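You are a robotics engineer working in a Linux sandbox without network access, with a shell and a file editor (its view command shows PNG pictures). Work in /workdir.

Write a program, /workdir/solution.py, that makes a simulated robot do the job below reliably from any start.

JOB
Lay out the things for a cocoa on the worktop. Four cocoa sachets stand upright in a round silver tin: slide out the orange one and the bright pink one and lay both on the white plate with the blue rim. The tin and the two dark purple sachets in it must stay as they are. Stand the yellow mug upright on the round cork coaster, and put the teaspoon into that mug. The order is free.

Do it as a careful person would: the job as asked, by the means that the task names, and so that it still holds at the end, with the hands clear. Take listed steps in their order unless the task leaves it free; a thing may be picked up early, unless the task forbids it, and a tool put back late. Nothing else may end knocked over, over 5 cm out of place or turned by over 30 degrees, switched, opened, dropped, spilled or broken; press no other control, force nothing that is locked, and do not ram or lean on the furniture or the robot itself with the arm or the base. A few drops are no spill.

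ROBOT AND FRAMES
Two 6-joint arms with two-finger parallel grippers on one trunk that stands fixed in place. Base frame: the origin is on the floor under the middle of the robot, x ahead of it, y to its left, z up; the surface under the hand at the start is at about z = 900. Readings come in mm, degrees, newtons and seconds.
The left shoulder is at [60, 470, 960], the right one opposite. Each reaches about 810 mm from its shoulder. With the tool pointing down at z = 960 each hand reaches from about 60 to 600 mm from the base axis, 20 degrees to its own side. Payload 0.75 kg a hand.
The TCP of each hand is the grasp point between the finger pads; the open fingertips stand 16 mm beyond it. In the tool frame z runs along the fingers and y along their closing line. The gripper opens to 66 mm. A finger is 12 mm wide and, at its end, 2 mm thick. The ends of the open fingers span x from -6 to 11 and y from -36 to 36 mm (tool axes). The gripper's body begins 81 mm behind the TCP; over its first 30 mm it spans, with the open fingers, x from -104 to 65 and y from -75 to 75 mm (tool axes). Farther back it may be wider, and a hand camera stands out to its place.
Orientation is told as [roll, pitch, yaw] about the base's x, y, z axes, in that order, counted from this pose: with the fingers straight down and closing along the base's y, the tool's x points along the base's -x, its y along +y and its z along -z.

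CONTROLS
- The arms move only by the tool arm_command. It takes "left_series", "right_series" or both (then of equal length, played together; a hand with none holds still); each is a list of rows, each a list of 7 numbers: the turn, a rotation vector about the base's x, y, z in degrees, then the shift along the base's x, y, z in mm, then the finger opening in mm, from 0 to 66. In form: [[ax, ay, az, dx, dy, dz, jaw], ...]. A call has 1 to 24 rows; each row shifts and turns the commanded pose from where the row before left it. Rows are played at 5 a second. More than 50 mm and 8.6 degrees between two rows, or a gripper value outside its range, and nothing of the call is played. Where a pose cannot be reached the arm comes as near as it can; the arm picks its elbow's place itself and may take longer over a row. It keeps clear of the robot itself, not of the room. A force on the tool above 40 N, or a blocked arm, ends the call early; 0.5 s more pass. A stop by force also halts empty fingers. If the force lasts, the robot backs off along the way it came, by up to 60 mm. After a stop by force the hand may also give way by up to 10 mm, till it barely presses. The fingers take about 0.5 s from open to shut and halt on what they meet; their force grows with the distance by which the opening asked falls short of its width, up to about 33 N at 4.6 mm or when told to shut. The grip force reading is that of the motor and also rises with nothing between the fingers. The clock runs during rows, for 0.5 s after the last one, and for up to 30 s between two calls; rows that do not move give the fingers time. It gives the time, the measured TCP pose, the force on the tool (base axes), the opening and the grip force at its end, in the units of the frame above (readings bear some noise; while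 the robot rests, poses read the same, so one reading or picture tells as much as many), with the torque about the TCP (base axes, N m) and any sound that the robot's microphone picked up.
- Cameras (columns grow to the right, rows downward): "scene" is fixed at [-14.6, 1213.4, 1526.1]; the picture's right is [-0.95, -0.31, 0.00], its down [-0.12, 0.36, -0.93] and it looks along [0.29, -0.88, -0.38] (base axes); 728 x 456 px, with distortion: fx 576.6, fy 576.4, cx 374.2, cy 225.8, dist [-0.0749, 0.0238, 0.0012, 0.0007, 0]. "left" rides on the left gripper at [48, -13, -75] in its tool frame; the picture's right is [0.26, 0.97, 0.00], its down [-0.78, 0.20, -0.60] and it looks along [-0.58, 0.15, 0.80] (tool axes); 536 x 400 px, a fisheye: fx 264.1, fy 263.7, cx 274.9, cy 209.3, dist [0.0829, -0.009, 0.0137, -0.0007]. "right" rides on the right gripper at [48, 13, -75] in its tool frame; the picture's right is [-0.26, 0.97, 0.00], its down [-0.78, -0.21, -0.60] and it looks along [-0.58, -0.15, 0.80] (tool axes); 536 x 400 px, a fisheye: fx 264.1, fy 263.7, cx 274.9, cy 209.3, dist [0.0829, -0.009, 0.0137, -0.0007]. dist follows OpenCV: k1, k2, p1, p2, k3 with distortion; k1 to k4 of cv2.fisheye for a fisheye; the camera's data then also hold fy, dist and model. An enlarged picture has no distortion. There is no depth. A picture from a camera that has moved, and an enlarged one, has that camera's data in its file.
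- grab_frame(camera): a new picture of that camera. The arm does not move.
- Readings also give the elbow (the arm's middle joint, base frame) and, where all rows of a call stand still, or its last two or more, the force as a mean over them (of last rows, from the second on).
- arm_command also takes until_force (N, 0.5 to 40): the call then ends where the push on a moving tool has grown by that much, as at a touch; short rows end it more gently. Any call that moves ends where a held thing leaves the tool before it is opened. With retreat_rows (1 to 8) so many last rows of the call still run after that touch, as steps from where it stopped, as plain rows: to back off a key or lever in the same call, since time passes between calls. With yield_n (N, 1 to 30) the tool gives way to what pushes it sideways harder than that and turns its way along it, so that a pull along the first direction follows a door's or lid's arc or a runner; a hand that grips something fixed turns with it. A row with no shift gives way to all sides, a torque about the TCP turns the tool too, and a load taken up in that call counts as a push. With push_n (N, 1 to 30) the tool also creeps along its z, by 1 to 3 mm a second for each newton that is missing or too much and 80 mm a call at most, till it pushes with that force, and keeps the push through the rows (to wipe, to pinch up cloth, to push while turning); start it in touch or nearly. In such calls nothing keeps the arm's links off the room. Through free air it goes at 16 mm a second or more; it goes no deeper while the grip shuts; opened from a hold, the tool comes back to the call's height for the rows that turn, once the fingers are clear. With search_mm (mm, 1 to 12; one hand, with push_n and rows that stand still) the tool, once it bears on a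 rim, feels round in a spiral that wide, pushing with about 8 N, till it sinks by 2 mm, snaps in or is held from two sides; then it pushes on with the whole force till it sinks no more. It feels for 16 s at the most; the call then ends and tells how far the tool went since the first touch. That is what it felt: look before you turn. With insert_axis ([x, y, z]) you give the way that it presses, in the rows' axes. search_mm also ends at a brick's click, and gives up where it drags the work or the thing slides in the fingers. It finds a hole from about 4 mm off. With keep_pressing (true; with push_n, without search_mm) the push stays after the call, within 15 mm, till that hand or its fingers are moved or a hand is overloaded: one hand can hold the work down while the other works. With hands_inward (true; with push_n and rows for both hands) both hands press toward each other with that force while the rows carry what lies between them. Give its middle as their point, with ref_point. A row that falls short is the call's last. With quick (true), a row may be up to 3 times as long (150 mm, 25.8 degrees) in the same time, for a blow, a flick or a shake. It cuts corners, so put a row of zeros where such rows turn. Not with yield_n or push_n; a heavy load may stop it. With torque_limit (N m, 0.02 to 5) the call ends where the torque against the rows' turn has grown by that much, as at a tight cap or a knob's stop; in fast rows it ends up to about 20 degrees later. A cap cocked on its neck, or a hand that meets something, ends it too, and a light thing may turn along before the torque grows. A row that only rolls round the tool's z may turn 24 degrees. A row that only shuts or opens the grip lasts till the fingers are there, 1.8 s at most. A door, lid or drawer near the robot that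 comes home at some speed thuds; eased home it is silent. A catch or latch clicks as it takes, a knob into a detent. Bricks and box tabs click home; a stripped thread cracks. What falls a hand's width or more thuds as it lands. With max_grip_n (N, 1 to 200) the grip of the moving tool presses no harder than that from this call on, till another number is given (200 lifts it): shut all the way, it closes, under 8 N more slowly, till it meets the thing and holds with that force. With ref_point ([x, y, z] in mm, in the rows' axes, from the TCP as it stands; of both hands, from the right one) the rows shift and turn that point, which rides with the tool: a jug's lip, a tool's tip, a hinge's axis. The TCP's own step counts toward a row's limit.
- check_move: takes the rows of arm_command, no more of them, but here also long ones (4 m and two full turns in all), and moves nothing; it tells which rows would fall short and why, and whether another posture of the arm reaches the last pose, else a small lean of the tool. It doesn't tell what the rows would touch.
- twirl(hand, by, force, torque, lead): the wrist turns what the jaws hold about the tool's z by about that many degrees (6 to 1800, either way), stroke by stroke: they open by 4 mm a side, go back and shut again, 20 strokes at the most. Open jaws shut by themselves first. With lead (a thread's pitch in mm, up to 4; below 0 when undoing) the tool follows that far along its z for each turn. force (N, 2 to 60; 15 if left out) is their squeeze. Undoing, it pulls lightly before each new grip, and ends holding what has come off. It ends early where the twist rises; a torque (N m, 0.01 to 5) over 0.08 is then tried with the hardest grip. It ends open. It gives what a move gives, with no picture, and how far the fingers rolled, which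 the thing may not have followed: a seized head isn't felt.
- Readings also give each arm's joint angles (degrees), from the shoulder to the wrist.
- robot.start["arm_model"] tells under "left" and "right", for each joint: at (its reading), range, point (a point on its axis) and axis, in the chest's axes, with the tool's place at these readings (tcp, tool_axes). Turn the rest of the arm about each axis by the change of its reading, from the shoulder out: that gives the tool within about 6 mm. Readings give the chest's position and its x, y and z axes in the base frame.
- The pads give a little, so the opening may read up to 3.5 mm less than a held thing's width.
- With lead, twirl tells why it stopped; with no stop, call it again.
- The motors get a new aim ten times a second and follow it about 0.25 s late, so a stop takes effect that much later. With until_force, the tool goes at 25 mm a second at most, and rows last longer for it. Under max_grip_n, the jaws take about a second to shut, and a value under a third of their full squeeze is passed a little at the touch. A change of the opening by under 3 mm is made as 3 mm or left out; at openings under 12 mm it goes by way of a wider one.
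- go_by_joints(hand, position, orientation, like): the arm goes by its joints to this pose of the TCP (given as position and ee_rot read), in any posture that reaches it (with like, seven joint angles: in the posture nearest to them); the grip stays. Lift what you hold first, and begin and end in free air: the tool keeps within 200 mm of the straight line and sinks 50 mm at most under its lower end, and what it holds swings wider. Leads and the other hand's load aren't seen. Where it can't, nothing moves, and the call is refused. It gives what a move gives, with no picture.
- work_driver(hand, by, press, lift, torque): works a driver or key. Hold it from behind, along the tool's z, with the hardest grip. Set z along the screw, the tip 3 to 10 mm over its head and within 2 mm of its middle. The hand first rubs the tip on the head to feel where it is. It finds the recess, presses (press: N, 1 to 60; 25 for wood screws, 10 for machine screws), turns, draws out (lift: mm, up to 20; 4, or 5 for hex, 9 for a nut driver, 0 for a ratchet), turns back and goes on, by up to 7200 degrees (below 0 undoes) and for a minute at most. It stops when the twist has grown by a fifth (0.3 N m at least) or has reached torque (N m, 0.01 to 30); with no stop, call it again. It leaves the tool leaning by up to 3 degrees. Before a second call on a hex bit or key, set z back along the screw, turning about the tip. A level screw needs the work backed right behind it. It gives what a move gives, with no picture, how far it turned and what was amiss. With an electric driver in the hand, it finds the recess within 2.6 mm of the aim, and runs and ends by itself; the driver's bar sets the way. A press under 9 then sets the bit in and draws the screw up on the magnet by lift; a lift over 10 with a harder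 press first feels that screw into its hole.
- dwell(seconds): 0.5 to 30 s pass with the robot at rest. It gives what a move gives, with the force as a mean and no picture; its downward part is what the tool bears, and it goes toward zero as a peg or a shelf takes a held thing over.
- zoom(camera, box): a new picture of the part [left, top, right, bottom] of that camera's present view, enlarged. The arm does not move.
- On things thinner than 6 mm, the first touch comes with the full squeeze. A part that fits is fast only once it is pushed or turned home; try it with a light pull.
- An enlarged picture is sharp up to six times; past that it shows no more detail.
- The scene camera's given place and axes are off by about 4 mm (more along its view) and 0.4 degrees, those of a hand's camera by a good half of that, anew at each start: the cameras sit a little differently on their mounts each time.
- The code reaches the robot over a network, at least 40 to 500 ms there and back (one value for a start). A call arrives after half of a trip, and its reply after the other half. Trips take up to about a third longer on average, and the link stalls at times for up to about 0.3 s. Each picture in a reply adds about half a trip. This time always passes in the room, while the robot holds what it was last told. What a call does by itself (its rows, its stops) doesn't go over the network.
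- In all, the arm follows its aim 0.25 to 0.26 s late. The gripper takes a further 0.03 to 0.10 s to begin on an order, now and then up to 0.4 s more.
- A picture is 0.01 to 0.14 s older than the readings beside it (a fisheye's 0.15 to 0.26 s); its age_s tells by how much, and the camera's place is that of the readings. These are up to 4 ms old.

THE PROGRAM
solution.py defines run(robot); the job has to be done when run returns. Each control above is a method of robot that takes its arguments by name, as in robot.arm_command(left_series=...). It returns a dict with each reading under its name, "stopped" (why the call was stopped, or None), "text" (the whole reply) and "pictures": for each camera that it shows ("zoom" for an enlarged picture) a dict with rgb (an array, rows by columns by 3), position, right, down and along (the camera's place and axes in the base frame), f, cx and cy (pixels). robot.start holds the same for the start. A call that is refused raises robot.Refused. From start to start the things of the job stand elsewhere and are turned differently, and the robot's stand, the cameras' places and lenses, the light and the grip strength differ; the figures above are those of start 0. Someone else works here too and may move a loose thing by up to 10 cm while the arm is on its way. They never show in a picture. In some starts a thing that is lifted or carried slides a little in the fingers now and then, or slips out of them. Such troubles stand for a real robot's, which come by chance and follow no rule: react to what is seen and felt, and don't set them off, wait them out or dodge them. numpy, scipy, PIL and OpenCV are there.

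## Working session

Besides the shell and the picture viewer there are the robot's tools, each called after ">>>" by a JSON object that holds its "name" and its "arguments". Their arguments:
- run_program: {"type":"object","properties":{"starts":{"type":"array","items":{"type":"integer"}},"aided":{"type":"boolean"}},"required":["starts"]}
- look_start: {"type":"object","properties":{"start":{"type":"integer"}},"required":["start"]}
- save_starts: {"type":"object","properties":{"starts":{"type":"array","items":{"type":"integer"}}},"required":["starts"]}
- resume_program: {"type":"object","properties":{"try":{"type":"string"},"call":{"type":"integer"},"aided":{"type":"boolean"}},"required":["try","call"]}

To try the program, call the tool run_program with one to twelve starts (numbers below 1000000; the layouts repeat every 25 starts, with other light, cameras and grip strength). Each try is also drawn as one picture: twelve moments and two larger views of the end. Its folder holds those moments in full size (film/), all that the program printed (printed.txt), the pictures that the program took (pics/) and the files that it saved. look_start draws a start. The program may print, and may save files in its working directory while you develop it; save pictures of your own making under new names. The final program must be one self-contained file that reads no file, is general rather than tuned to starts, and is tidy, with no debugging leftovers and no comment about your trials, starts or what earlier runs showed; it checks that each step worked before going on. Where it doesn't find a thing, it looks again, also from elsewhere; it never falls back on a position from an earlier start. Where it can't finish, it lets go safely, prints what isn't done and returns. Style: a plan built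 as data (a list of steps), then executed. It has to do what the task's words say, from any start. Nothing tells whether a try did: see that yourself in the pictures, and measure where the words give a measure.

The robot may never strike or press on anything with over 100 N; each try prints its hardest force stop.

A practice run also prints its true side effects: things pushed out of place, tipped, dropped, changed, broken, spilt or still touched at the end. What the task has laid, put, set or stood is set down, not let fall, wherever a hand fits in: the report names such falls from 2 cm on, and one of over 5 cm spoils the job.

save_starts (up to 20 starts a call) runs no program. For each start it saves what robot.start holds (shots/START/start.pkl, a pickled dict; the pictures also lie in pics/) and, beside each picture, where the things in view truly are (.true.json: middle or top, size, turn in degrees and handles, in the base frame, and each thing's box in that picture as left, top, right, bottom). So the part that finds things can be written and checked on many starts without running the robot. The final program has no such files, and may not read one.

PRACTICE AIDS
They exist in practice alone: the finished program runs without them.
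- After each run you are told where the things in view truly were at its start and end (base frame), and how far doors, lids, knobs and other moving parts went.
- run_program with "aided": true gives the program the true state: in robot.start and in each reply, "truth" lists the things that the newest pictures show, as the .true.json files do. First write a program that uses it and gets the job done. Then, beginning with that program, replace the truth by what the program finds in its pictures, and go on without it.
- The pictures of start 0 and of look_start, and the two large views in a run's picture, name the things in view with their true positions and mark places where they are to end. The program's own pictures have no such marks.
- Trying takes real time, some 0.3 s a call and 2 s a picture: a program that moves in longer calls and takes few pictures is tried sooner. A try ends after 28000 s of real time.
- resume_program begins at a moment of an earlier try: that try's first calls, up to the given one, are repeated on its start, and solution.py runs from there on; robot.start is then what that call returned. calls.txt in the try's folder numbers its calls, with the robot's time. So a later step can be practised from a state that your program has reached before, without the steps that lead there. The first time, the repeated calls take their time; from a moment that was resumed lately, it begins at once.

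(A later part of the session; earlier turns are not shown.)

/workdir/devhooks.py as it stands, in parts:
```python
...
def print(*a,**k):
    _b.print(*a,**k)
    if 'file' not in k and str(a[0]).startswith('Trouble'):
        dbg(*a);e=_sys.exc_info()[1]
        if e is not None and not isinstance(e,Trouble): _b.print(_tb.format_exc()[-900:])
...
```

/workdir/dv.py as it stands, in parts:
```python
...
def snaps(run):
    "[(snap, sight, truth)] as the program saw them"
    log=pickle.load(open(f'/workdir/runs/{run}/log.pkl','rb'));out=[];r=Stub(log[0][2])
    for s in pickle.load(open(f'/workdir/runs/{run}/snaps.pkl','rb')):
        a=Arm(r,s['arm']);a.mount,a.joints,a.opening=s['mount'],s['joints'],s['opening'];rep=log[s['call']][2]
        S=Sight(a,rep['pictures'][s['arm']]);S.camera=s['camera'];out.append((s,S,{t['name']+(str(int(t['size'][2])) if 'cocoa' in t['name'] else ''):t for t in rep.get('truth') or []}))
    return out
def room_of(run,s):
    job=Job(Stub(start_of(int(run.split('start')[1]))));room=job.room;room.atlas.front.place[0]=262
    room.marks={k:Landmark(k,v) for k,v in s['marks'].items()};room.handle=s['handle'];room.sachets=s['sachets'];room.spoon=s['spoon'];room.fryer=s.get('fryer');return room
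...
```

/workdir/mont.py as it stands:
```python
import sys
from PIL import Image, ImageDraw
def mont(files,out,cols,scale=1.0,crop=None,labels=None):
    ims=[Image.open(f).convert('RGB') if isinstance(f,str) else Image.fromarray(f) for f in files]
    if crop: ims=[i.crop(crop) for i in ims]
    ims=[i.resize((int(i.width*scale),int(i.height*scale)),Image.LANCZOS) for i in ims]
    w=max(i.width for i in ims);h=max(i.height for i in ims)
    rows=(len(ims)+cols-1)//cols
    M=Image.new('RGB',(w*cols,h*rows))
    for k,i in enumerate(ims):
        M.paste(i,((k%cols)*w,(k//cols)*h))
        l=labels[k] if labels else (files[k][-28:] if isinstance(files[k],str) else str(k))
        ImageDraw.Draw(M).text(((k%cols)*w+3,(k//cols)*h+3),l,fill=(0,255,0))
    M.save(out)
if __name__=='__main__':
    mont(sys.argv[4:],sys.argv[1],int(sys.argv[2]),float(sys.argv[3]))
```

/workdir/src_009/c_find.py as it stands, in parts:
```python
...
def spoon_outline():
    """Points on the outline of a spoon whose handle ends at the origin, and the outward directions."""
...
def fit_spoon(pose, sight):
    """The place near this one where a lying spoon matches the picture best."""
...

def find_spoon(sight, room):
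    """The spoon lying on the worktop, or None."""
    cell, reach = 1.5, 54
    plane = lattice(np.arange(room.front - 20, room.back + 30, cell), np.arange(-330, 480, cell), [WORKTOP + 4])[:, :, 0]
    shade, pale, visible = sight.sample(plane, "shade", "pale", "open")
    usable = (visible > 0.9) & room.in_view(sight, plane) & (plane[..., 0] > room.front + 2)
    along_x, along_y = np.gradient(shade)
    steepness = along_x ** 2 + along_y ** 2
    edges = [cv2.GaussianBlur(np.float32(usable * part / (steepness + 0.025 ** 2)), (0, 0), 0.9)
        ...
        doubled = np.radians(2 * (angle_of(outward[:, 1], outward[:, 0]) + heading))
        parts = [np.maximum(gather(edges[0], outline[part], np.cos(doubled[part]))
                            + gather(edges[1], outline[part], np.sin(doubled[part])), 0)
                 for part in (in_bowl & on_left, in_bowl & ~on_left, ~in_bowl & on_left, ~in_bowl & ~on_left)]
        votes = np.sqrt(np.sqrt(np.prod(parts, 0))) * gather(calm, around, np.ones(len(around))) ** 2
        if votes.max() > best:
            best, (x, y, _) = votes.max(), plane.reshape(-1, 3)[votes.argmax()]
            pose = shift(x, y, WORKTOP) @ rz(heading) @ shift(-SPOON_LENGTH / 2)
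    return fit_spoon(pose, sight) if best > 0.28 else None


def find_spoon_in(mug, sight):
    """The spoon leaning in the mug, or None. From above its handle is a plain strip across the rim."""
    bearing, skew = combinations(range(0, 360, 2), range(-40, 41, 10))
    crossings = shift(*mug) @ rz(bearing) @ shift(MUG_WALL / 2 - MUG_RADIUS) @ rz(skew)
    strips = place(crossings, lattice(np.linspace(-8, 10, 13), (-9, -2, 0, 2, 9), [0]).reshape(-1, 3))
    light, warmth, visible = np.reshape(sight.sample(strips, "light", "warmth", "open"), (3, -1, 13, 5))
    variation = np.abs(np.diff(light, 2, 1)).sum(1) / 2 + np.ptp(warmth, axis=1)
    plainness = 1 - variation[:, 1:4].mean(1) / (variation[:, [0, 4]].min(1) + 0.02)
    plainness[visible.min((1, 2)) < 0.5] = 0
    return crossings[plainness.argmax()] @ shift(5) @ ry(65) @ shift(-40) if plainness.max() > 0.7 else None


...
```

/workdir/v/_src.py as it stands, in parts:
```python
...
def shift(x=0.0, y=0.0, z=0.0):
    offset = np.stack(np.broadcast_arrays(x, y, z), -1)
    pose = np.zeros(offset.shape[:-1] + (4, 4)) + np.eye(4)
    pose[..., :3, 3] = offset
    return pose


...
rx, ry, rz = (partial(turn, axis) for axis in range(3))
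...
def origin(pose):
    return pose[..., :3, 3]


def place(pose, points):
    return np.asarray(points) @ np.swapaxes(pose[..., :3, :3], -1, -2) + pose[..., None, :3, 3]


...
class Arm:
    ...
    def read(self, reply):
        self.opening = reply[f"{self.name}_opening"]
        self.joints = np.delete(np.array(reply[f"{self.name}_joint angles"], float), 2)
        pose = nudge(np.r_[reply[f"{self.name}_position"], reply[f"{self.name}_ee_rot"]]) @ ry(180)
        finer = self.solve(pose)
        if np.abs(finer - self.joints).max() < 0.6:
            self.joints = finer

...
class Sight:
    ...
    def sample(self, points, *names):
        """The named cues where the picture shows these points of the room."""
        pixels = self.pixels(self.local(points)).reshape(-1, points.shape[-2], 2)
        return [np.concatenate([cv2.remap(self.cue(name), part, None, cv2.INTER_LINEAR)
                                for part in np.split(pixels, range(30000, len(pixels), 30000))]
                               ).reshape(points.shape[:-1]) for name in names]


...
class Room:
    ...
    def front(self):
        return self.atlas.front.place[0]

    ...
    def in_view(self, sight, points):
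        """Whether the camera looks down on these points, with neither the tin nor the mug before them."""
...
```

>>> {"name": "run_program", "arguments": {"starts": [10,15,17,18], "aided": true}}

```text
start 10: the program ran to its end; ended at 553 s after 242 calls; force stops 0; side effects: none; picture: runs/010_start10/film.png
truly, at the start (base frame, mm): cocoa sachet middle [399.0, 41.0, 971.0], turned -67.0 degrees; side plate middle [368.0, 344.0, 910.0], turned -150.0 degrees; cocoa sachet middle [411.0, 71.0, 974.0], turned -157.0 degrees; mug middle [322.0, -176.0, 944.0], turned -100.0 degrees; cork coaster middle [447.0, -96.0, 902.0], turned 17.0 degrees; teaspoon middle [302.0, 103.0, 904.0], turned -68.0 degrees; cocoa sachet middle [429.0, 29.0, 974.0], turned 23.0 degrees; cocoa sachet middle [441.0, 59.0, 971.0], turned 113.0 degrees; sachet tin middle [420.0, 50.0, 957.0], turned 0.0 degrees; air fryer timer middle [561.0, 238.0, 1188.0], turned to 0.0 degrees (shut 0.0, open 210.0); toaster browning dial middle [536.0, -140.0, 938.0], turned to 100.0 degrees (shut 0.0, open 250.0); toaster cancel button middle [540.0, -80.0, 938.0], slid to -0.0 (shut 0.0, open 2.0); air fryer basket middle [572.0, 250.0, 990.0], slid to 0.0 (shut 0.0, open 200.0); air fryer heat dial middle [627.0, 295.0, 1198.0], turned to 0.0 degrees (shut 0.0, open 240.0); toaster lever middle [646.0, -110.0, 1026.0], slid to -0.0 (shut 0.0, open 76.0); lid middle [548.0, -415.0, 1101.0], turned -160.0 degrees
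truly, at the end (base frame, mm): cocoa sachet middle [352.0, 346.0, 916.0], turned -28.0 degrees; side plate middle [367.0, 338.0, 910.0], turned -145.0 degrees; cocoa sachet middle [383.0, 326.0, 917.0], turned 155.0 degrees; mug middle [459.0, -110.0, 949.0], turned -48.0 degrees; cork coaster middle [447.0, -96.0, 902.0], turned 17.0 degrees; teaspoon middle [456.0, -100.0, 965.0], turned -168.0 degrees; second spray bottle trigger middle [489.0, -506.0, 1125.0], turned to -0.0 degrees (shut 0.0, open 20.0); lid middle [548.0, -415.0, 1101.0], turned -160.0 degrees; spray bottle middle [525.0, -515.0, 1035.0], turned -15.0 degrees; mouthwash bottle middle [548.0, -415.0, 1006.0], turned -160.0 degrees; air fryer timer middle [561.0, 238.0, 1188.0], turned to 0.0 degrees (shut 0.0, open 210.0); mini oven timer middle [551.0, 502.0, 975.0], turned to 0.0 degrees (shut 0.0, open 210.0); air fryer heat dial middle [627.0, 295.0, 1198.0], turned to 0.0 degrees (shut 0.0, open 240.0); air fryer basket middle [571.0, 250.0, 990.0], slid to 0.2 (shut 0.0, open 200.0); mini oven door middle [562.0, 706.0, 1062.0], turned to 0.0 degrees (shut 0.0, open 86.0); toaster browning dial middle [536.0, -140.0, 938.0], turned to 100.0 degrees (shut 0.0, open 250.0)
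truly, parts that move: air fryer timer turns from 0 (shut) to 210 (open) degrees: 0 at the start, 0 to 0 on the way, 0 at the end; toaster browning dial turns from 0 (shut) to 250 (open) degrees: 100 at the start, 100 to 100 on the way, 100 at the end; toaster cancel button slides from 0 (shut) to 2 (open) mm: -0 at the start, -0 to -0 on the way, -0 at the end; air fryer basket slides from 0 (shut) to 200 (open) mm: 0 at the start, 0 to 0.2 on the way, 0.2 at the end; air fryer heat dial turns from 0 (shut) to 240 (open) degrees: 0 at the start, 0 to 0 on the way, 0 at the end; toaster lever slides from 0 (shut) to 76 (open) mm: -0 at the start, -0 to -0 on the way, -0 at the end; mini oven heat dial turns from 0 (shut) to 240 (open) degrees: 0 at the start, 0 to 0 on the way, 0 at the end; mini oven timer turns from 0 (shut) to 210 (open) degrees: 0 at the start, 0 to 0 on the way, 0 at the end
  DROP PLAN pink (1, 1.0)
  DROP at [ 400.3   79.7 1069.3] #30
Trouble: the pink sachet is not in the hand.
  DROP PLAN orange (3, 0.294146064288205)
  DROP at [ 342.9  173.7 1252.9] #69
  #69 t=159 arm_command: None ['heard: thud, thud']
Trouble: the orange sachet is not in the hand.
Trouble: the orange sachet seems to have been moved.
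Trouble: the orange sachet seems to have been moved.
  DROP PLAN mug (1, 1.0)
  DROP at [ 315.8 -125.4  991.9] #131
Trouble: the mug is not in the hand.
  DROP PLAN spoon (2, 0.7968989357771201)
  DROP at [ 393.5  -23.8 1214.5] #171
  #171 t=388 arm_command: None ['heard: thud']
Trouble: the spoon is not in the hand.
All done.
real 2051 s, cpu 78 s, robot 553 s, 243 calls

start 15: the program ran to its end; ended at 738 s after 359 calls; force stops 0; side effects: sachet was dropped, not set down; cocoa sachet was let fall 7 cm into its place; picture: runs/010_start15/film.png
truly, at the start (base frame, mm): cocoa sachet middle [399.0, 41.0, 971.0], turned -67.0 degrees; side plate middle [344.0, 314.0, 910.0], turned -78.0 degrees; cocoa sachet middle [411.0, 71.0, 974.0], turned -157.0 degrees; mug middle [484.0, -220.0, 944.0], turned -92.0 degrees; cork coaster middle [346.0, -135.0, 902.0], turned 160.0 degrees; teaspoon middle [318.0, 46.0, 904.0], turned 91.0 degrees; mini oven heat dial middle [551.0, 502.0, 1095.0], turned to 0.0 degrees (shut 0.0, open 240.0); cocoa sachet middle [429.0, 29.0, 974.0], turned 23.0 degrees; mini oven timer middle [551.0, 502.0, 975.0], turned to 0.0 degrees (shut 0.0, open 210.0); sachet tin middle [420.0, 50.0, 957.0], turned 0.0 degrees; cocoa sachet middle [441.0, 59.0, 971.0], turned 113.0 degrees; air fryer timer middle [561.0, 238.0, 1188.0], turned to 0.0 degrees (shut 0.0, open 210.0); mini oven door middle [562.0, 706.0, 1062.0], turned to 0.0 degrees (shut 0.0, open 86.0); toaster browning dial middle [536.0, -140.0, 938.0], turned to 100.0 degrees (shut 0.0, open 250.0); toaster cancel button middle [540.0, -80.0, 938.0], slid to -0.0 (shut 0.0, open 2.0); air fryer heat dial middle [627.0, 295.0, 1198.0],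 turned to 0.0 degrees (shut 0.0, open 240.0)
truly, at the end (base frame, mm): cocoa sachet middle [313.0, 317.0, 915.0], turned 165.0 degrees; side plate middle [328.0, 320.0, 910.0], turned -93.0 degrees; cocoa sachet middle [346.0, 307.0, 917.0], turned 164.0 degrees; mug middle [349.0, -152.0, 949.0], turned -90.0 degrees; cork coaster middle [346.0, -135.0, 902.0], turned 160.0 degrees; teaspoon middle [357.0, -134.0, 965.0], turned 169.0 degrees; second spray bottle trigger middle [489.0, -506.0, 1125.0], turned to -0.0 degrees (shut 0.0, open 20.0); lid middle [548.0, -415.0, 1101.0], turned -160.0 degrees; mini oven heat dial middle [551.0, 502.0, 1095.0], turned to 0.0 degrees (shut 0.0, open 240.0); spray bottle middle [525.0, -515.0, 1035.0], turned -15.0 degrees; mouthwash bottle middle [548.0, -415.0, 1006.0], turned -160.0 degrees; air fryer timer middle [561.0, 238.0, 1188.0], turned to 0.0 degrees (shut 0.0, open 210.0); air fryer heat dial middle [627.0, 295.0, 1198.0], turned to 0.0 degrees (shut 0.0, open 240.0); air fryer basket middle [572.0, 250.0, 990.0], slid to 0.0 (shut 0.0, open 200.0); mini oven door middle [562.0, 706.0, 1062.0], turned to 0.0 degrees (shut 0.0, open 86.0); toaster browning dial middle [536.0, -140.0, 938.0], turned to 100.0 degrees (shut 0.0, open 250.0)
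truly, parts that move: mini oven heat dial turns from 0 (shut) to 240 (open) degrees: 0 at the start, 0 to 0 on the way, 0 at the end; mini oven timer turns from 0 (shut) to 210 (open) degrees: 0 at the start, 0 to 0 on the way, 0 at the end; air fryer timer turns from 0 (shut) to 210 (open) degrees: 0 at the start, 0 to 0 on the way, 0 at the end; mini oven door turns from 0 (shut) to 86 (open) degrees: 0 at the start, 0 to 0 on the way, 0 at the end; toaster browning dial turns from 0 (shut) to 250 (open) degrees: 100 at the start, 100 to 100 on the way, 100 at the end; toaster cancel button slides from 0 (shut) to 2 (open) mm: -0 at the start, -0 to -0 on the way, -0 at the end; air fryer heat dial turns from 0 (shut) to 240 (open) degrees: 0 at the start, 0 to 0 on the way, 0 at the end; air fryer basket slides from 0 (shut) to 200 (open) mm: 0 at the start, 0 to 0 on the way, 0 at the end
  DROP PLAN pink (1, 1.0)
  DROP at [ 414.3   80.8 1072.8] #31
Trouble: the pink sachet is not in the hand.
  DROP PLAN orange (3, 0.6753614375851268)
  DROP at [ 388.5  318.2 1066.2] #73
Trouble: the orange sachet is not in the hand.
Trouble: the mug seems to have been moved.
  DROP PLAN mug (1, 1.0)
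  DROP at [ 459.6 -123.3  993.9] #136
Trouble: the mug is not in the hand.
  DROP PLAN spoon (2, 0.5811182402681778)
  DROP at [ 356.4  -93.2 1086.5] #192
Trouble: the spoon is not in the hand.
Trouble: no way to move the right arm.
Trouble: no way to move the right arm.
Trouble: no way to move the right arm.
Trouble: the spoon was not found.
Trouble: no way to move the right arm.
Trouble: no way to move the right arm.
Trouble: no way to move the right arm.
Trouble: no way to move the right arm.
Trouble: no way to move the right arm.
Trouble: no way to move the right arm.
All done.
real 2876 s, cpu 126 s, robot 738 s, 360 calls

start 17: the program ran to its end; ended at 465 s after 234 calls; force stops 0; side effects: none; picture: runs/010_start17/film.png
truly, at the start (base frame, mm): cocoa sachet middle [399.0, 41.0, 971.0], turned -67.0 degrees; side plate middle [365.0, 305.0, 910.0], turned -92.0 degrees; cocoa sachet middle [411.0, 71.0, 974.0], turned -157.0 degrees; mug middle [375.0, -248.0, 944.0], turned -90.0 degrees; cork coaster middle [471.0, -80.0, 902.0], turned -169.0 degrees; teaspoon middle [301.0, 28.0, 904.0], turned 90.0 degrees; cocoa sachet middle [429.0, 29.0, 974.0], turned 23.0 degrees; cocoa sachet middle [441.0, 59.0, 971.0], turned 113.0 degrees; sachet tin middle [420.0, 50.0, 957.0], turned 0.0 degrees; air fryer timer middle [561.0, 238.0, 1188.0], turned to 0.0 degrees (shut 0.0, open 210.0); toaster browning dial middle [537.0, -140.0, 938.0], turned to 100.0 degrees (shut 0.0, open 250.0); toaster cancel button middle [540.0, -80.0, 938.0], slid to -0.0 (shut 0.0, open 2.0); air fryer basket middle [572.0, 250.0, 990.0], slid to 0.0 (shut 0.0, open 200.0); air fryer heat dial middle [627.0, 295.0, 1198.0], turned to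 0.0 degrees (shut 0.0, open 240.0); lid middle [548.0, -415.0, 1101.0], turned -160.0 degrees; toaster lever middle [646.0, -110.0, 1026.0], slid to -0.0 (shut 0.0, open 76.0)
truly, at the end (base frame, mm): cocoa sachet middle [381.0, 301.0, 915.0], turned -5.0 degrees; side plate middle [365.0, 300.0, 910.0], turned -96.0 degrees; cocoa sachet middle [337.0, 294.0, 918.0], turned -168.0 degrees; mug middle [486.0, -90.0, 949.0], turned -30.0 degrees; cork coaster middle [471.0, -80.0, 902.0], turned -169.0 degrees; teaspoon middle [480.0, -80.0, 965.0], turned 169.0 degrees; second spray bottle trigger middle [490.0, -506.0, 1125.0], turned to -0.0 degrees (shut 0.0, open 20.0); lid middle [548.0, -415.0, 1101.0], turned -160.0 degrees; mini oven heat dial middle [551.0, 502.0, 1095.0], turned to 0.0 degrees (shut 0.0, open 240.0); spray bottle middle [525.0, -515.0, 1035.0], turned -15.0 degrees; mouthwash bottle middle [548.0, -415.0, 1006.0], turned -160.0 degrees; air fryer timer middle [561.0, 238.0, 1188.0], turned to 0.0 degrees (shut 0.0, open 210.0); mini oven timer middle [551.0, 502.0, 975.0], turned to 0.0 degrees (shut 0.0, open 210.0); air fryer heat dial middle [627.0, 295.0, 1198.0], turned to 0.0 degrees (shut 0.0, open 240.0); air fryer basket middle [572.0, 250.0, 990.0], slid to 0.0 (shut 0.0, open 200.0); mini oven door middle [561.0, 706.0, 1062.0], turned to 0.0 degrees (shut 0.0, open 86.0)
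truly, parts that move: air fryer timer turns from 0 (shut) to 210 (open) degrees: 0 at the start, 0 to 0 on the way, 0 at the end; toaster browning dial turns from 0 (shut) to 250 (open) degrees: 100 at the start, 100 to 100 on the way, 100 at the end; toaster cancel button slides from 0 (shut) to 2 (open) mm: -0 at the start, -0 to -0 on the way, -0 at the end; air fryer basket slides from 0 (shut) to 200 (open) mm: 0 at the start, 0 to 0 on the way, 0 at the end; air fryer heat dial turns from 0 (shut) to 240 (open) degrees: 0 at the start, 0 to 0 on the way, 0 at the end; toaster lever slides from 0 (shut) to 76 (open) mm: -0 at the start, -0 to -0 on the way, -0 at the end; mini oven heat dial turns from 0 (shut) to 240 (open) degrees: 0 at the start, 0 to 0 on the way, 0 at the end; mini oven timer turns from 0 (shut) to 210 (open) degrees: 0 at the start, 0 to 0 on the way, 0 at the end
  DROP PLAN pink (3, 0.3417084422834677)
  DROP at [ 356.6  142.4 1155.3] #32
  #32 t=67 arm_command: None ['heard: thud']
Trouble: the pink sachet is not in the hand.
  DROP PLAN orange (2, 0.3889476430312349)
  DROP at [ 395.8   38.7 1106.7] #88
Trouble: the orange sachet is not in the hand.
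  DROP PLAN mug (1, 1.0)
  DROP at [ 378.1 -197.9  999.1] #126
Trouble: the mug is not in the hand.
  DROP PLAN spoon (2, 0.3822379479484235)
  DROP at [ 358.8  -61.9 1016.8] #176
Trouble: the spoon is not in the hand.
All done.
real 1683 s, cpu 67 s, robot 465 s, 235 calls

start 18: the program ran to its end; ended at 484 s after 226 calls; force stops 0; side effects: none; picture: runs/010_start18/film.png
truly, at the start (base frame, mm): cocoa sachet middle [399.0, 41.0, 971.0], turned -67.0 degrees; side plate middle [344.0, 290.0, 910.0], turned 178.0 degrees; cocoa sachet middle [411.0, 71.0, 974.0], turned -157.0 degrees; mug middle [373.0, -268.0, 944.0], turned 8.0 degrees; cork coaster middle [340.0, -77.0, 902.0], turned 180.0 degrees; teaspoon middle [319.0, 150.0, 904.0], turned 174.0 degrees; cocoa sachet middle [429.0, 29.0, 974.0], turned 23.0 degrees; cocoa sachet middle [441.0, 59.0, 971.0], turned 113.0 degrees; sachet tin middle [420.0, 50.0, 957.0], turned 0.0 degrees; air fryer timer middle [561.0, 238.0, 1188.0], turned to 0.0 degrees (shut 0.0, open 210.0); toaster browning dial middle [536.0, -140.0, 938.0], turned to 100.0 degrees (shut 0.0, open 250.0); toaster cancel button middle [540.0, -80.0, 938.0], slid to -0.0 (shut 0.0, open 2.0); air fryer basket middle [572.0, 250.0, 990.0], slid to 0.0 (shut 0.0, open 200.0); toaster lever middle [646.0, -110.0, 1026.0], slid to -0.0 (shut 0.0, open 76.0); air fryer heat dial middle [627.0, 295.0, 1198.0], turned to 0.0 degrees (shut 0.0, open 240.0); lid middle [548.0, -415.0, 1101.0], turned -160.0 degrees
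truly, at the end (base frame, mm): cocoa sachet middle [327.0, 288.0, 915.0], turned 16.0 degrees; side plate middle [344.0, 290.0, 910.0], turned 178.0 degrees; cocoa sachet middle [363.0, 292.0, 917.0], turned -165.0 degrees; mug middle [359.0, -70.0, 949.0], turned 12.0 degrees; cork coaster middle [340.0, -77.0, 902.0], turned 180.0 degrees; teaspoon middle [349.0, -78.0, 965.0], turned 125.0 degrees; lid middle [548.0, -415.0, 1101.0], turned -160.0 degrees; mini oven heat dial middle [551.0, 502.0, 1095.0], turned to 0.0 degrees (shut 0.0, open 240.0); spray bottle middle [525.0, -515.0, 1035.0], turned -15.0 degrees; mouthwash bottle middle [548.0, -415.0, 1006.0], turned -160.0 degrees; air fryer timer middle [561.0, 238.0, 1188.0], turned to 0.0 degrees (shut 0.0, open 210.0); mini oven timer middle [551.0, 502.0, 975.0], turned to 0.0 degrees (shut 0.0, open 210.0); air fryer heat dial middle [627.0, 295.0, 1198.0], turned to 0.0 degrees (shut 0.0, open 240.0); air fryer basket middle [572.0, 250.0, 990.0], slid to 0.0 (shut 0.0, open 200.0); mini oven door middle [562.0, 706.0, 1062.0], turned to 0.0 degrees (shut 0.0, open 86.0); toaster browning dial middle [536.0, -140.0, 938.0], turned to 100.0 degrees (shut 0.0, open 250.0)
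truly, parts that move: air fryer timer turns from 0 (shut) to 210 (open) degrees: 0 at the start, 0 to 0 on the way, 0 at the end; toaster browning dial turns from 0 (shut) to 250 (open) degrees: 100 at the start, 100 to 100 on the way, 100 at the end; toaster cancel button slides from 0 (shut) to 2 (open) mm: -0 at the start, -0 to -0 on the way, -0 at the end; air fryer basket slides from 0 (shut) to 200 (open) mm: 0 at the start, 0 to 0 on the way, 0 at the end; toaster lever slides from 0 (shut) to 76 (open) mm: -0 at the start, -0 to -0 on the way, -0 at the end; air fryer heat dial turns from 0 (shut) to 240 (open) degrees: 0 at the start, 0 to 0 on the way, 0 at the end; mini oven heat dial turns from 0 (shut) to 240 (open) degrees: 0 at the start, 0 to 0 on the way, 0 at the end; mini oven timer turns from 0 (shut) to 210 (open) degrees: 0 at the start, 0 to 0 on the way, 0 at the end
  DROP PLAN pink (3, 0.5761374364457145)
  DROP at [ 360.   166.8 1074.2] #34
Trouble: the pink sachet is not in the hand.
  DROP PLAN orange (2, 0.5143217296597895)
  DROP at [ 397.2   45.4 1126.2] #80
Trouble: the orange sachet is not in the hand.
  DROP PLAN mug (1, 1.0)
  DROP at [ 327.9 -276.7  997.4] #122
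Trouble: the mug is not in the hand.
Trouble: the spoon seems to have been moved.
  DROP PLAN spoon (2, 0.43523977033714145)
  DROP at [341.6 144.8 990.7] #171
Trouble: the spoon is not in the hand.
All done.
real 1781 s, cpu 74 s, robot 484 s, 227 calls
```

```bash
cd /workdir; cat an.py; python3 an.py '010_start1[05]' | grep -v "in hand" | cut -c1-170
```

```text
"an.py run: in-hand drift and outside moves, from the aided truth"
import sys,pickle,numpy as np,glob
from scipy.spatial.transform import Rotation as R
np.set_printoptions(precision=0,suppress=True,linewidth=200)
def key(t):
    if t['name']=='cocoa sachet': return 'sachet%d'%t['size'][2]
    return t['name']
def things(r,home):
    for t in r.get('truth') or []:
        if t['name'] in('cocoa sachet','mug','teaspoon','side plate','cork coaster','sachet tin'): yield t
for run in sys.argv[1:]:
  for d in sorted(glob.glob('/workdir/runs/'+run)):
    log=pickle.load(open(d+'/log.pkl','rb'));print(d.split('/')[-1]);last={};rel={};R0=None;seen=set()
    for i,(n,k,r) in enumerate(log):
        if 'left_position' in r: R0=r
        for t in things(r,None):
            c=np.array(t['centre']);nm=key(t)
            if nm.startswith('sachet1') and c[0]>424 and c[0]<446 and t['tilt']<2 and abs(c[2]-972)<4: continue
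            hold=[h for h in('left','right') if R0[h+'_opening']<26 and R0[h+'_gripper_force']>4 and np.linalg.norm(c-R0[h+'_position'])<85]
            if hold and 'left_position' in r:
                h=hold[0];M=R.from_euler('xyz',R0[h+'_ee_rot'],degrees=True).as_matrix()@np.diag([-1,1,-1]);l=(c-R0[h+'_position'])@M
                if nm in rel and np.linalg.norm(l-rel[nm])>3.5: print('  #%d %s in hand'%(i,nm),rel[nm],'->',l,'tilt',t['tilt'],'at',c,'open',R0[h+'_opening'])
                rel[nm]=l
            elif not hold:
                if nm in last and np.linalg.norm(c-last[nm])>3.5: print('  #%d %s free'%(i,nm),last[nm],'->',c,'tilt',t['tilt'],'yaw',t['yaw'],'(released)' if nm in rel else '')
                rel.pop(nm,0)
            last[nm]=c
010_start10
  #30 sachet141 free [ 410.   70. 1005.] -> [410.  70. 975.] tilt 0 yaw -158.0 (released)
  #50 sachet141 free [386. 334. 920.] -> [383. 335. 917.] tilt 90 yaw 150.0 (released)
  #69 sachet135 free [ 347.  175. 1190.] -> [430. 228. 917.] tilt 80 yaw 18.0 (released)
  #70 sachet135 free [430. 228. 917.] -> [434. 228. 917.] tilt 80 yaw 20.0 
  #71 sachet135 free [434. 228. 917.] -> [440. 228. 917.] tilt 80 yaw 21.0 
  #73 sachet135 free [443. 228. 916.] -> [448. 228. 916.] tilt 81 yaw 24.0 
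  #103 side plate free [368. 344. 910.] -> [369. 341. 913.] tilt 3 yaw -149.0 
  #107 sachet135 free [451. 224. 914.] -> [453. 222. 909.] tilt 88 yaw 24.0 
  #107 side plate free [372. 340. 916.] -> [376. 336. 929.] tilt 21 yaw -150.0 
  #107 sachet141 free [387. 331. 922.] -> [392. 326. 930.] tilt 96 yaw 149.0 
  #109 side plate free [372. 332. 930.] -> [367. 338. 910.] tilt 0 yaw -145.0 (released)
  #114 sachet135 free [348. 349. 921.] -> [352. 346. 916.] tilt 90 yaw -28.0 (released)
  #131 mug free [ 318. -176.  956.] -> [ 314. -176.  944.] tilt 0 yaw -109.0 (released)
  #171 teaspoon free [ 412.  -36. 1169.] -> [ 347. -116.  904.] tilt 0 yaw 138.0 (released)
  #228 teaspoon free [448. -97. 981.] -> [ 456. -100.  965.] tilt 56 yaw -168.0 (released)
010_start15
  #31 sachet141 free [ 413.   70. 1008.] -> [413.  69. 975.] tilt 0 yaw -157.0 (released)
  #51 sachet141 free [365. 308. 919.] -> [362. 309. 917.] tilt 89 yaw 166.0 (released)
  #73 sachet135 free [ 353.  282. 1024.] -> [352. 387. 925.] tilt 90 yaw 102.0 (released)
  #73 sachet141 free [362. 309. 917.] -> [357. 309. 916.] tilt 89 yaw 170.0 
  #88 side plate free [344. 314. 910.] -> [342. 314. 914.] tilt 5 yaw -81.0 
  #88 sachet141 free [357. 309. 916.] -> [355. 310. 921.] tilt 84 yaw 168.0 
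  #92 side plate free [341. 315. 916.] -> [342. 316. 920.] tilt 11 yaw -83.0 
  #92 sachet141 free [355. 310. 923.] -> [357. 310. 927.] tilt 77 yaw 166.0 
  #94 sachet141 free [359. 307. 923.] -> [345. 308. 917.] tilt 87 yaw 161.0 (released)
  #104 sachet135 free [307. 316. 924.] -> [313. 317. 915.] tilt 93 yaw 165.0 (released)
  #116 mug free [ 484. -220.  944.] -> [ 463. -174.  944.] tilt 0 yaw -85.0 
  #136 mug free [ 461. -175.  959.] -> [ 457. -175.  944.] tilt 0 yaw -93.0 (released)
  #192 teaspoon free [ 347.  -71. 1054.] -> [449. -96. 904.] tilt 0 yaw -172.0 (released)
  #227 teaspoon free [450. -97. 908.] -> [450. -97. 904.] tilt 0 yaw -173.0 (released)
  #282 teaspoon free [449. -98. 909.] -> [449. -97. 904.] tilt 0 yaw -174.0 (released)
  #300 teaspoon free [449. -97. 908.] -> [449. -97. 904.] tilt 0 yaw -174.0 (released)
  #345 teaspoon free [ 348. -134.  980.] -> [ 357. -134.  965.] tilt 56 yaw 169.0 (released)
```

View /workdir/runs/010_start15/film.png

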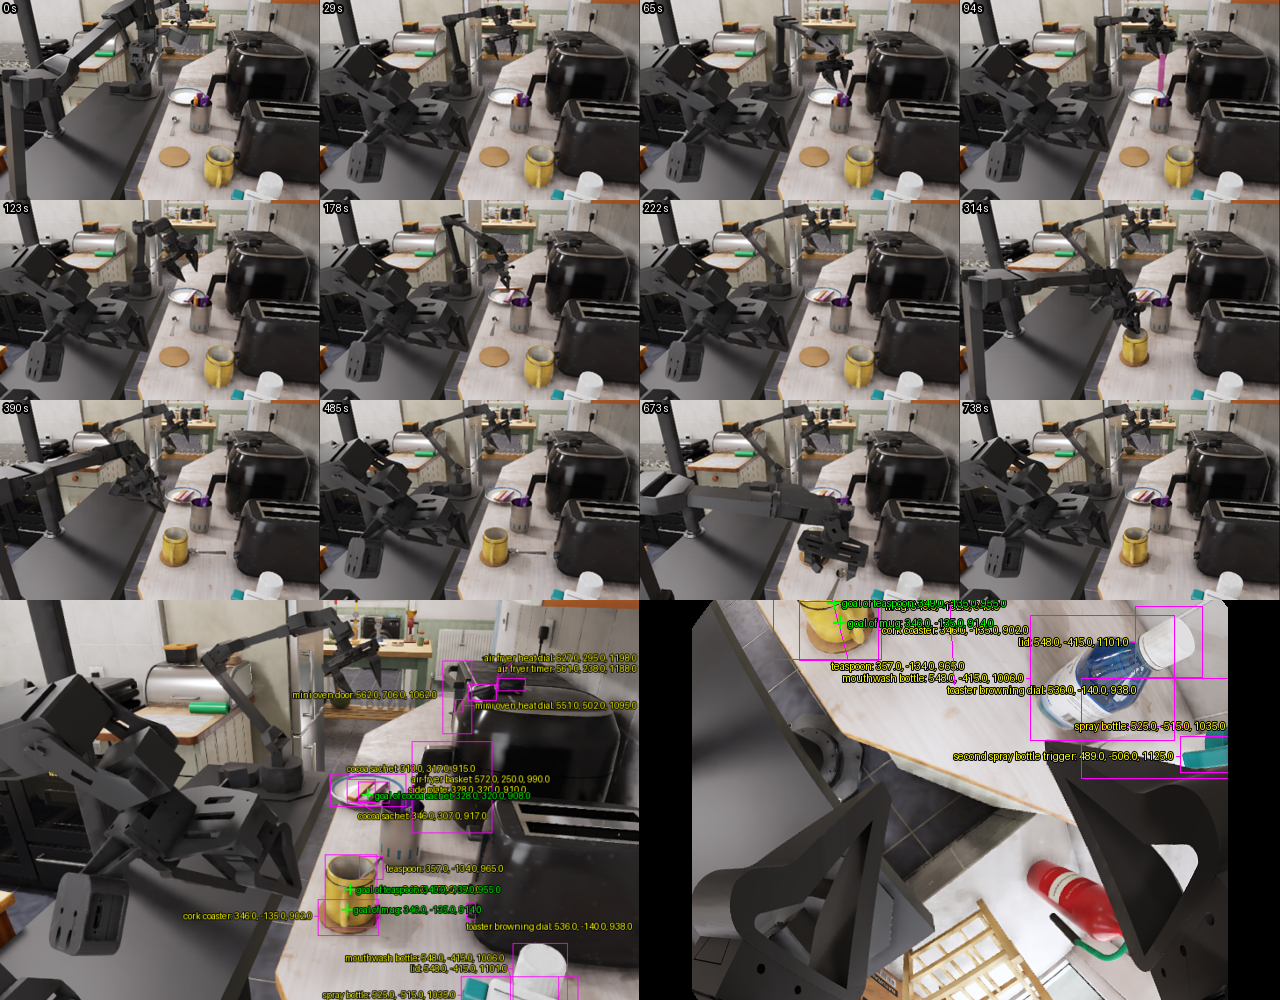

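```bash
cd /workdir && awk -F'[# ]' '$2>=68 && $2<=116' runs/010_start10/dev.txt | cut -c1-150; echo; awk -F'[# ]' '$2>=192 && $2<=262' runs/010_start15/dev.txt | cut -c1-150
```

```text
#69  grip l 31.9 -> 31.7 N 0.0
#69 travel TROUBLE the orange sachet is not in the hand
#69 Trouble: the orange sachet is not in the hand.
#70  grip l 36.5 -> 36.8 N 0.1
#71  glide l [ 308  177 1318] h-3 t44 r-179 err [ 0.6 -1.  -2.1] o 36.8 
#71 let_go
#71 free_hand
#73 travel l [ 344  329 1057] h45 t18 r-165 err [ 0.6  0.5 -1.1] o 65.8 q3 105
#74 look {'plate': [361, 345, 915]} 261.0
#75 travel l [ 409  178 1068] h54 t29 r-171 err [ 1.  -1.6 -5. ] o 65.8 q3 60
#76 look {'plate': [361, 345, 915]} 261.0
#78 travel l [408 314 995] h-67 t45 r-0 err [-1.5 -1.4  0.5] o 65.8 q3 123
#79 look {} 261.0
#80  grip l 42.0 -> 41.9 N 0.1
#81  glide l [417 291 950] h-67 t45 r-0 err [0.9 2.  0.7] o 41.9 
#82  glide l [417 291 950] h-67 t45 r-0 err [ 0.5  0.9 -1.8] o 41.9 
#83  glide l [417 291 950] h-67 t45 r-0 err [-0.4 -0.3  0.5] o 41.9 
#84 Trouble: the orange sachet seems to have been moved.
#85  glide l [ 403  323 1016] h-67 t45 r1 err [-1.4 -0.1  1.3] o 41.9 
#85 let_go
#85 free_hand
#86 travel l [ 353  218 1053] h14 t40 r176 err [-1.1  1.3 -1.4] o 66.0 q3 106
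#87 look {'plate': [361, 345, 915]} 261.0
#88 travel l [412 314 992] h-68 t45 r-0 err [-1.5  2.   0.6] o 66.0 q3 122
#89 look {} 261.0
#90  grip l 42.0 -> 41.9 N 0.1
#91  glide l [421 291 947] h-68 t45 r-0 err [ 0.  -1.3 -0.8] o 41.9 
#92 Trouble: the orange sachet seems to have been moved.
#93  glide l [ 408  322 1011] h-68 t45 r-0 err [ 0.6  0.4 -0.2] o 41.9 
#93 let_go
#93 free_hand
#95 travel l [ 375  173 1054] h31 t40 r-147 err [-2.8  0.2 -3.5] o 66.0 q3 86
#96 look {'plate': [361, 345, 915]} 261.0
#98 travel l [411 313 993] h-67 t45 r0 err [2.8 1.5 1.4] o 66.0 q3 122
#99 look {} 261.0
#100  grip l 42.0 -> 41.6 N 0.1
#101  glide l [421 290 947] h-67 t45 r0 err [ 0.1  0.7 -1. ] o 41.6 
#103  glide l [425 280 933] h-67 t45 r0 err [0.7 1.2 2.8] o 41.6 
#104  glide l [425 280 933] h-67 t45 r0 err [ 1.1 -0.1  1.7] o 41.6 
#105  glide l [425 280 933] h-67 t45 r0 err [ 0.5 -0.8  1.8] o 41.4 
#106  glide l [425 280 933] h-67 t45 r0 err [-0.3 -0.   0.2] o 41.4 
#107  glide l [425 280 924] h-67 t45 r0 err [ 1.4 -1.6  1.6] o 41.6 
#108  grip l 0 -> 21.6 N 9.2
#108 HOLD orange sachet w24.0 [419.4 289.2 914.7]
#109  glide l [425 280 963] h-67 t45 r0 err [-2.2 -0.1 -9.4] o 21.4 
#110 travel l [370 404 987] h-116 t48 r7 err [ 1.1 -1.   2.6] o 21.4 q3 106
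#112  glide l [370 404 954] h-116 t48 r7 err [ 0.1 -1.  -0.2] o 21.4 
#113  glide l [370 404 942] h-116 t48 r7 err [-0.6 -0.3 -0.7] o 21.4 
#114  grip l 42.0 -> 42.3 N 0.1
#115  glide l [ 385  437 1004] h-116 t48 r7 err [-0.6  0.2  0.3] o 42.3 
#115 let_go
#116 travel l [ 339  340 1057] h15 t18 r-165 err [-2.   1.   2.9] o 66.0 q3 112

#192  grip r 22.4 -> 22.4 N 0.1
#192 travel TROUBLE the spoon is not in the hand
#192 Trouble: the spoon is not in the hand.
#193  grip r 26.0 -> 26.4 N 0.0
#194  glide r [ 326  -93 1156] h-1 t37 r-135 err [-0.3 -0.  -1.2] o 26.4 
#194 let_go
#194 free_hand
#196 travel r [ 307 -126 1097] h-9 t29 r171 err [-1.5 -1.9  2.8] o 66.0 q3 82
#197 look {'mug': [356, -134, 992], 'coaster': [353, -134, 903], 'tin': [427, 50, 1015]} 270.0
#198 travel r [ 295 -157 1110] h13 t33 r-149 err [ 0.4 -0.3  1.5] o 66.0 q3 96
#199 look {'mug': [356, -134, 992], 'coaster': [353, -134, 903]} 270.0
#200 travel r [ 291  -96 1105] h-25 t38 r138 err [ 1.6  1.7 -5. ] o 66.0 q3 68
#201 look {'mug': [356, -134, 992], 'coaster': [353, -134, 903], 'tin': [427, 50, 1015]} 270.0
#202 travel r [ 302  -95 1070] h17 t27 r-176 err [-0.7 -0.9  3.1] o 66.0 q3 88
#203 look {'mug': [356, -134, 992], 'coaster': [353, -134, 903]} 270.0
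#206 travel l [ 342  173 1074] h-90 t18 r-165 err [  1.7  -0.5 -12.3] o 66.0 q3 88
#207 look {'plate': [336, 321, 915]} 270.0
#208 travel l [ 331  368 1074] h-60 t18 r-165 err [-0.3  0.8  6.5] o 66.0 q3 110
#209 look {'plate': [336, 321, 915]} 270.0
#211 travel r [ 291  -70 1065] h48 t17 r76 err [  6.2   0.8 -13.1] o 66.0 q3 80
#212 look {'mug': [356, -134, 992], 'coaster': [353, -133, 903]} 270.0
#214 travel r [447 -96 996] h-173 t0 r-0 err [-1.3  2.   0.7] o 66.0 q3 42
#215 look {} 270.0
#216  grip r 26.0 -> 26.0 N 0.0
#217  glide r [445 -96 940] h-173 t0 r0 err [-2.9 -2.1 -2.4] o 26.0 
#218  glide r [445 -96 940] h-173 t0 r0 err [1.1 0.4 1.1] o 26.0 
#220  glide r [445 -96 921] h-173 t0 r0 err [1.1 0.5 1. ] o 26.0 
#221  glide r [445 -96 921] h-173 t0 r0 err [ 0.5 -0.3 -0.6] o 26.0 
#222  glide r [445 -96 912] h-173 t0 r0 err [1.  0.3 3.7] o 25.6 
#223  grip r 0 -> 7.6 N 24.0
#223 HOLD spoon w7.2 [522.5 -83.9 900.2]
#224  glide r [445 -96 951] h-173 t0 r0 err [ 1.5 -0.3  0.9] o 7.6 
#224 travel TROUBLE no way to move the right arm
#224 set_aside TROUBLE no way to move the right arm
#224 Trouble: no way to move the right arm.
#224 travel TROUBLE no way to move the right arm
#224 set_aside TROUBLE no way to move the right arm
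#224 Trouble: no way to move the right arm.
#224 travel TROUBLE no way to move the right arm
#224 set_aside TROUBLE no way to move the right arm
#224 Trouble: no way to move the right arm.
#225  glide r [447 -96 932] h-62 t0 r110 err [-0.7 -0.8 -0.5] o 7.6 
#226  glide r [447 -96 920] h-62 t0 r110 err [ 0.4 -0.8 -1. ] o 7.6 
#227  grip r 26.0 -> 25.6 N 0.2
#228  glide r [447 -97 999] h-71 t1 r102 err [-0.6  1.2  1.4] o 25.6 
#228 let_go
#228 sink
#228 free_hand
#229 travel r [ 430  -95 1032] h-0 t18 r165 err [-1.8  1.5 -0.3] o 65.6 q3 62
#230 look {'mug': [356, -134, 992], 'coaster': [353, -133, 903]} None
#233 travel l [ 342  173 1074] h-90 t18 r-165 err [ -1.2  -2.  -12.6] o 66.0 q3 88
#234 look {'plate': [336, 321, 915]} None
#235 travel l [ 331  368 1074] h-60 t18 r-165 err [ 3.  -3.5  7.6] o 66.0 q3 108
#236 look {'plate': [336, 321, 915]} None
#238 travel r [ 344  -77 1072] h90 t18 r165 err [ -6.4   3.  -12.3] o 65.6 q3 72
#239 look {'mug': [356, -134, 992], 'coaster': [353, -133, 903]} 270.0
#240 travel r [ 337 -276 1072] h75 t18 r165 err [2.7 2.5 8.4] o 65.6 q3 102
#241 look {'coaster': [353, -133, 903]} 270.0
#243 travel l [ 414  173 1070] h-57 t21 r-130 err [ 2.6  3.5 -8. ] o 66.0 q3 83
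#244 look {'plate': [336, 321, 915]} 270.0
#245 travel l [ 434  364 1074] h-45 t18 r-165 err [ 2.3 -3.1 -8.4] o 66.0 q3 93
#246 look {'plate': [336, 321, 915]} 270.0
#248 travel r [ 427 -102 1064] h73 t27 r147 err [ -3.4  -0.7 -13.5] o 65.6 q3 76
#249 look {'coaster': [353, -133, 903]} 270.0
#250 travel r [ 433 -268 1072] h45 t18 r165 err [2.8 2.3 2.9] o 65.6 q3 88
#251 look {'mug': [356, -134, 992]} 270.0
#251 Trouble: the spoon was not found.
#251 free_hand
#252 travel r [ 341 -157 1104] h60 t18 r165 err [ 1.5 -0.6 -1. ] o 65.6 q3 84
#253 look {'mug': [356, -134, 992]} 270.0
#254 travel r [ 305 -193 1102] h52 t41 r156 err [-1.5 -2.2  5.5] o 65.6 q3 114
#255 look {'mug': [356, -134, 992], 'coaster': [353, -133, 903]} 270.0
#256 travel r [ 309 -121 1118] h1 t21 r88 err [ 0.5  3.6 -6.2] o 65.6 q3 74
#257 look {'mug': [356, -134, 992], 'coaster': [353, -133, 903]} 270.0
#258 travel r [ 306 -120 1079] h1 t21 r88 err [-1.5 -0.8  2.5] o 65.6 q3 83
#259 look {'mug': [356, -134, 992], 'coaster': [353, -133, 903]} 270.0
#261 travel l [ 327  343 1059] h-75 t18 r-165 err [ 5.9  1.  -1.7] o 66.0 q3 110
#262 look {'plate': [336, 321, 915]} 270.0
```

```bash
cd /workdir && sed -n 40,100p dv.py; cat m.py; ls runs/010_start15/pics | sed -n '95,125p' | tr '\n' ' '
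```

```text
            if len(mine)==4: find_mount(a,mine)
        elif 'left_position' in rep:
            for a in job.room.arms: a.read(rep)
    return job,out
def load_pics(run):
    from PIL import Image
    s=int(run.split('start')[1]);r=Stub(start_of(s));job=Job(r);out=[];H={k:WORKTOP+g.height for k,g in RINGS.items()}
    for f in sorted(glob.glob(f'/workdir/runs/{run}/pics/*_left.json')+glob.glob(f'/workdir/runs/{run}/pics/*_right.json')):
        P=json.load(open(f));P['rgb']=np.array(Image.open(f[:-4]+'png').convert('RGB'));h='left' if 'left.' in f else 'right';a=getattr(job,h)
        C=np.eye(4);C[:3,:3]=Rotation.from_matrix(np.transpose([P['right'],P['down'],P['along']])).as_matrix();C[:3,3]=P['position']
        a.joints=a.solve(C@inverse(Arm(r,h).mount));S=Sight(a,P);mine=[x for x in job.room.sights if x.arm is a]+[S]
        if len(mine) in (1,4): find_mount(a,mine);S.camera=a.camera_at(S.joints)
        job.room.take_in(S)
        if len(mine)>1: out.append((int(os.path.basename(f)[:3]),S,None))
    return job,out
def crop(S,X,r,size=300,im=None):
    u=S.pixels(S.local(np.array(X,float)));w=r*264/length(X-origin(S.camera));im=S.lens['rgb'] if im is None else im
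    M=np.array([[size/2/w,0,size/2-u[0]*size/2/w],[0,size/2/w,size/2-u[1]*size/2/w]])
    return cv2.warpAffine(im,M,(size,size),flags=cv2.INTER_CUBIC)
def snaps(run):
    "[(snap, sight, truth)] as the program saw them"
    log=pickle.load(open(f'/workdir/runs/{run}/log.pkl','rb'));out=[];r=Stub(log[0][2])
    for s in pickle.load(open(f'/workdir/runs/{run}/snaps.pkl','rb')):
        a=Arm(r,s['arm']);a.mount,a.joints,a.opening=s['mount'],s['joints'],s['opening'];rep=log[s['call']][2]
        S=Sight(a,rep['pictures'][s['arm']]);S.camera=s['camera'];out.append((s,S,{t['name']+(str(int(t['size'][2])) if 'cocoa' in t['name'] else ''):t for t in rep.get('truth') or []}))
    return out
def room_of(run,s):
    job=Job(Stub(start_of(int(run.split('start')[1]))));room=job.room;room.atlas.front.place[0]=262
    room.marks={k:Landmark(k,v) for k,v in s['marks'].items()};room.handle=s['handle'];room.sachets=s['sachets'];room.spoon=s['spoon'];room.fryer=s.get('fryer');return room
def runs(pat): return [os.path.basename(d) for d in sorted(glob.glob('/workdir/runs/'+pat))]
import cv2,numpy as np,sys,glob,os
run=sys.argv[1];out=sys.argv[2];fs=[]
for a in sys.argv[3:]:
    fs+=sorted(glob.glob(f'/workdir/runs/{run}/pics/{int(a):03d}_*.png')) if a.isdigit() else glob.glob(f'/workdir/runs/{run}/film/{a[1:]}*.png')
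cols=3 if len(fs)!=4 else 2
ims=[cv2.putText(cv2.resize(cv2.imread(f),(482,360),interpolation=cv2.INTER_AREA),os.path.basename(f)[:-4],(5,20),0,.6,(0,0,255),2) for f in fs]
while len(ims)%cols and len(ims)>cols: ims.append(ims[0]*0)
cv2.imwrite('/workdir/v/'+out+'.png',np.vstack([np.hstack(ims[i:i+cols]) for i in range(0,len(ims),cols)]))
236_right.json 236_right.png 238_right.json 238_right.png 240_right.json 240_right.png 245_left.json 245_left.png 248_left.json 248_left.png 251_right.json 251_right.png 254_right.json 254_right.png 259_right.json 259_right.png 271_right.json 271_right.png 275_left.json 275_left.png 277_left.json 277_left.png 281_right.json 281_right.png 283_right.json 283_right.png 286_left.json 286_left.png 288_left.json 288_left.png 292_right.json 
```

```bash
cd /workdir && cat > t34.py <<'EOF'
from dv import *
run='010_start15';ims=[]
src=open('/workdir/src/c_find.py').read();i=src.index('def find_spoon(');j=src.index('def find_spoon_in(')
exec(src[i:j].replace('def find_spoon(','def fs2(').replace('return fit_spoon(pose, sight) if best > 0.28 else None','return best,pose'))
for s,S,T in snaps(run):
    if 195<s['call']<300 and s['arm']=='right':
        room=room_of(run,s);room.atlas.front.place[0]=269;b,p=fs2(S,room);tp=shift(456,-96,900)@rz(-173)@shift(-67);P=place(tp,spoon_outline()[0])
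        print(s['call'],'%.2f'%b,None if p is None else origin(p@shift(67))[:2],'inview %.2f open %.2f'%(room.in_view(S,P).mean(),S.sample(P[None],'open')[0].mean()),origin(S.camera))
        if s['call'] in (203,212,230,249,251,239): ims.append(cv2.putText(S.lens['rgb'][...,::-1].copy(),str(s['call']),(5,20),0,.6,(0,0,255),2))
cv2.imwrite('v/a.png',cv2.resize(np.vstack([np.hstack(ims[:3]),np.hstack(ims[3:6])]),None,fx=.85,fy=.85))
EOF
python3 t34.py
```

```text
197 0.25 [456.  -94.5] inview 0.71 open 1.00 [ 312.  -136.1 1190.4]
199 0.19 [457.5 -96. ] inview 0.57 open 1.00 [ 292.3 -197.3 1194.4]
201 0.32 [465.  -91.5] inview 0.87 open 1.00 [ 293.9  -67.6 1187.7]
203 0.14 [376.5 223.5] inview 0.76 open 0.69 [ 315.  -110.9 1162.4]
212 0.36 [462. -90.] inview 0.85 open 1.00 [ 246.   -47.8 1124.7]
215 0.27 [460.5 -94.5] inview 1.00 open 0.95 [ 497.1 -101.3 1072.1]
219 0.21 [453.  -94.5] inview 1.00 open 0.76 [ 497.4 -103.7 1016.7]
230 0.27 [462. -93.] inview 1.00 open 1.00 [ 455.4  -95.  1119.6]
239 0.12 [435.    1.5] inview 1.00 open 0.19 [ 339.   -45.3 1147.2]
241 0.14 [ 313.5 -169.5] inview 0.76 open 0.00 [ 346.4 -248.5 1168.8]
249 0.27 [463.5 -94.5] inview 1.00 open 0.84 [ 412.8  -87.5 1140.8]
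251 0.14 [ 462.  -100.5] inview 0.96 open 0.65 [ 455.  -247.8 1163. ]
253 0.30 [462. -96.] inview 0.83 open 1.00 [ 357.1 -135.  1191.1]
255 0.18 [454.5 -96. ] inview 0.57 open 1.00 [ 290.8 -199.3 1198.4]
257 0.38 [465. -93.] inview 0.87 open 1.00 [ 293.6  -66.6 1186.7]
259 0.25 [456.  -94.5] inview 0.84 open 1.00 [ 287.3  -71.  1156.4]
267 0.29 [463.5 -94.5] inview 1.00 open 1.00 [ 421.5 -130.7 1146. ]
270 0.27 [454.5 -96. ] inview 1.00 open 0.95 [ 497.4 -100.2 1071.3]
274 0.18 [448.5 -96. ] inview 1.00 open 0.77 [ 498.  -105.9 1016.5]
285 0.28 [463.5 -94.5] inview 1.00 open 1.00 [ 453.4  -95.3 1123.3]
287 0.28 [460.5 -94.5] inview 1.00 open 0.94 [ 494.4 -105.9 1071.1]
292 0.22 [454.5 -94.5] inview 1.00 open 0.74 [ 496.5 -106.1 1015.6]
```

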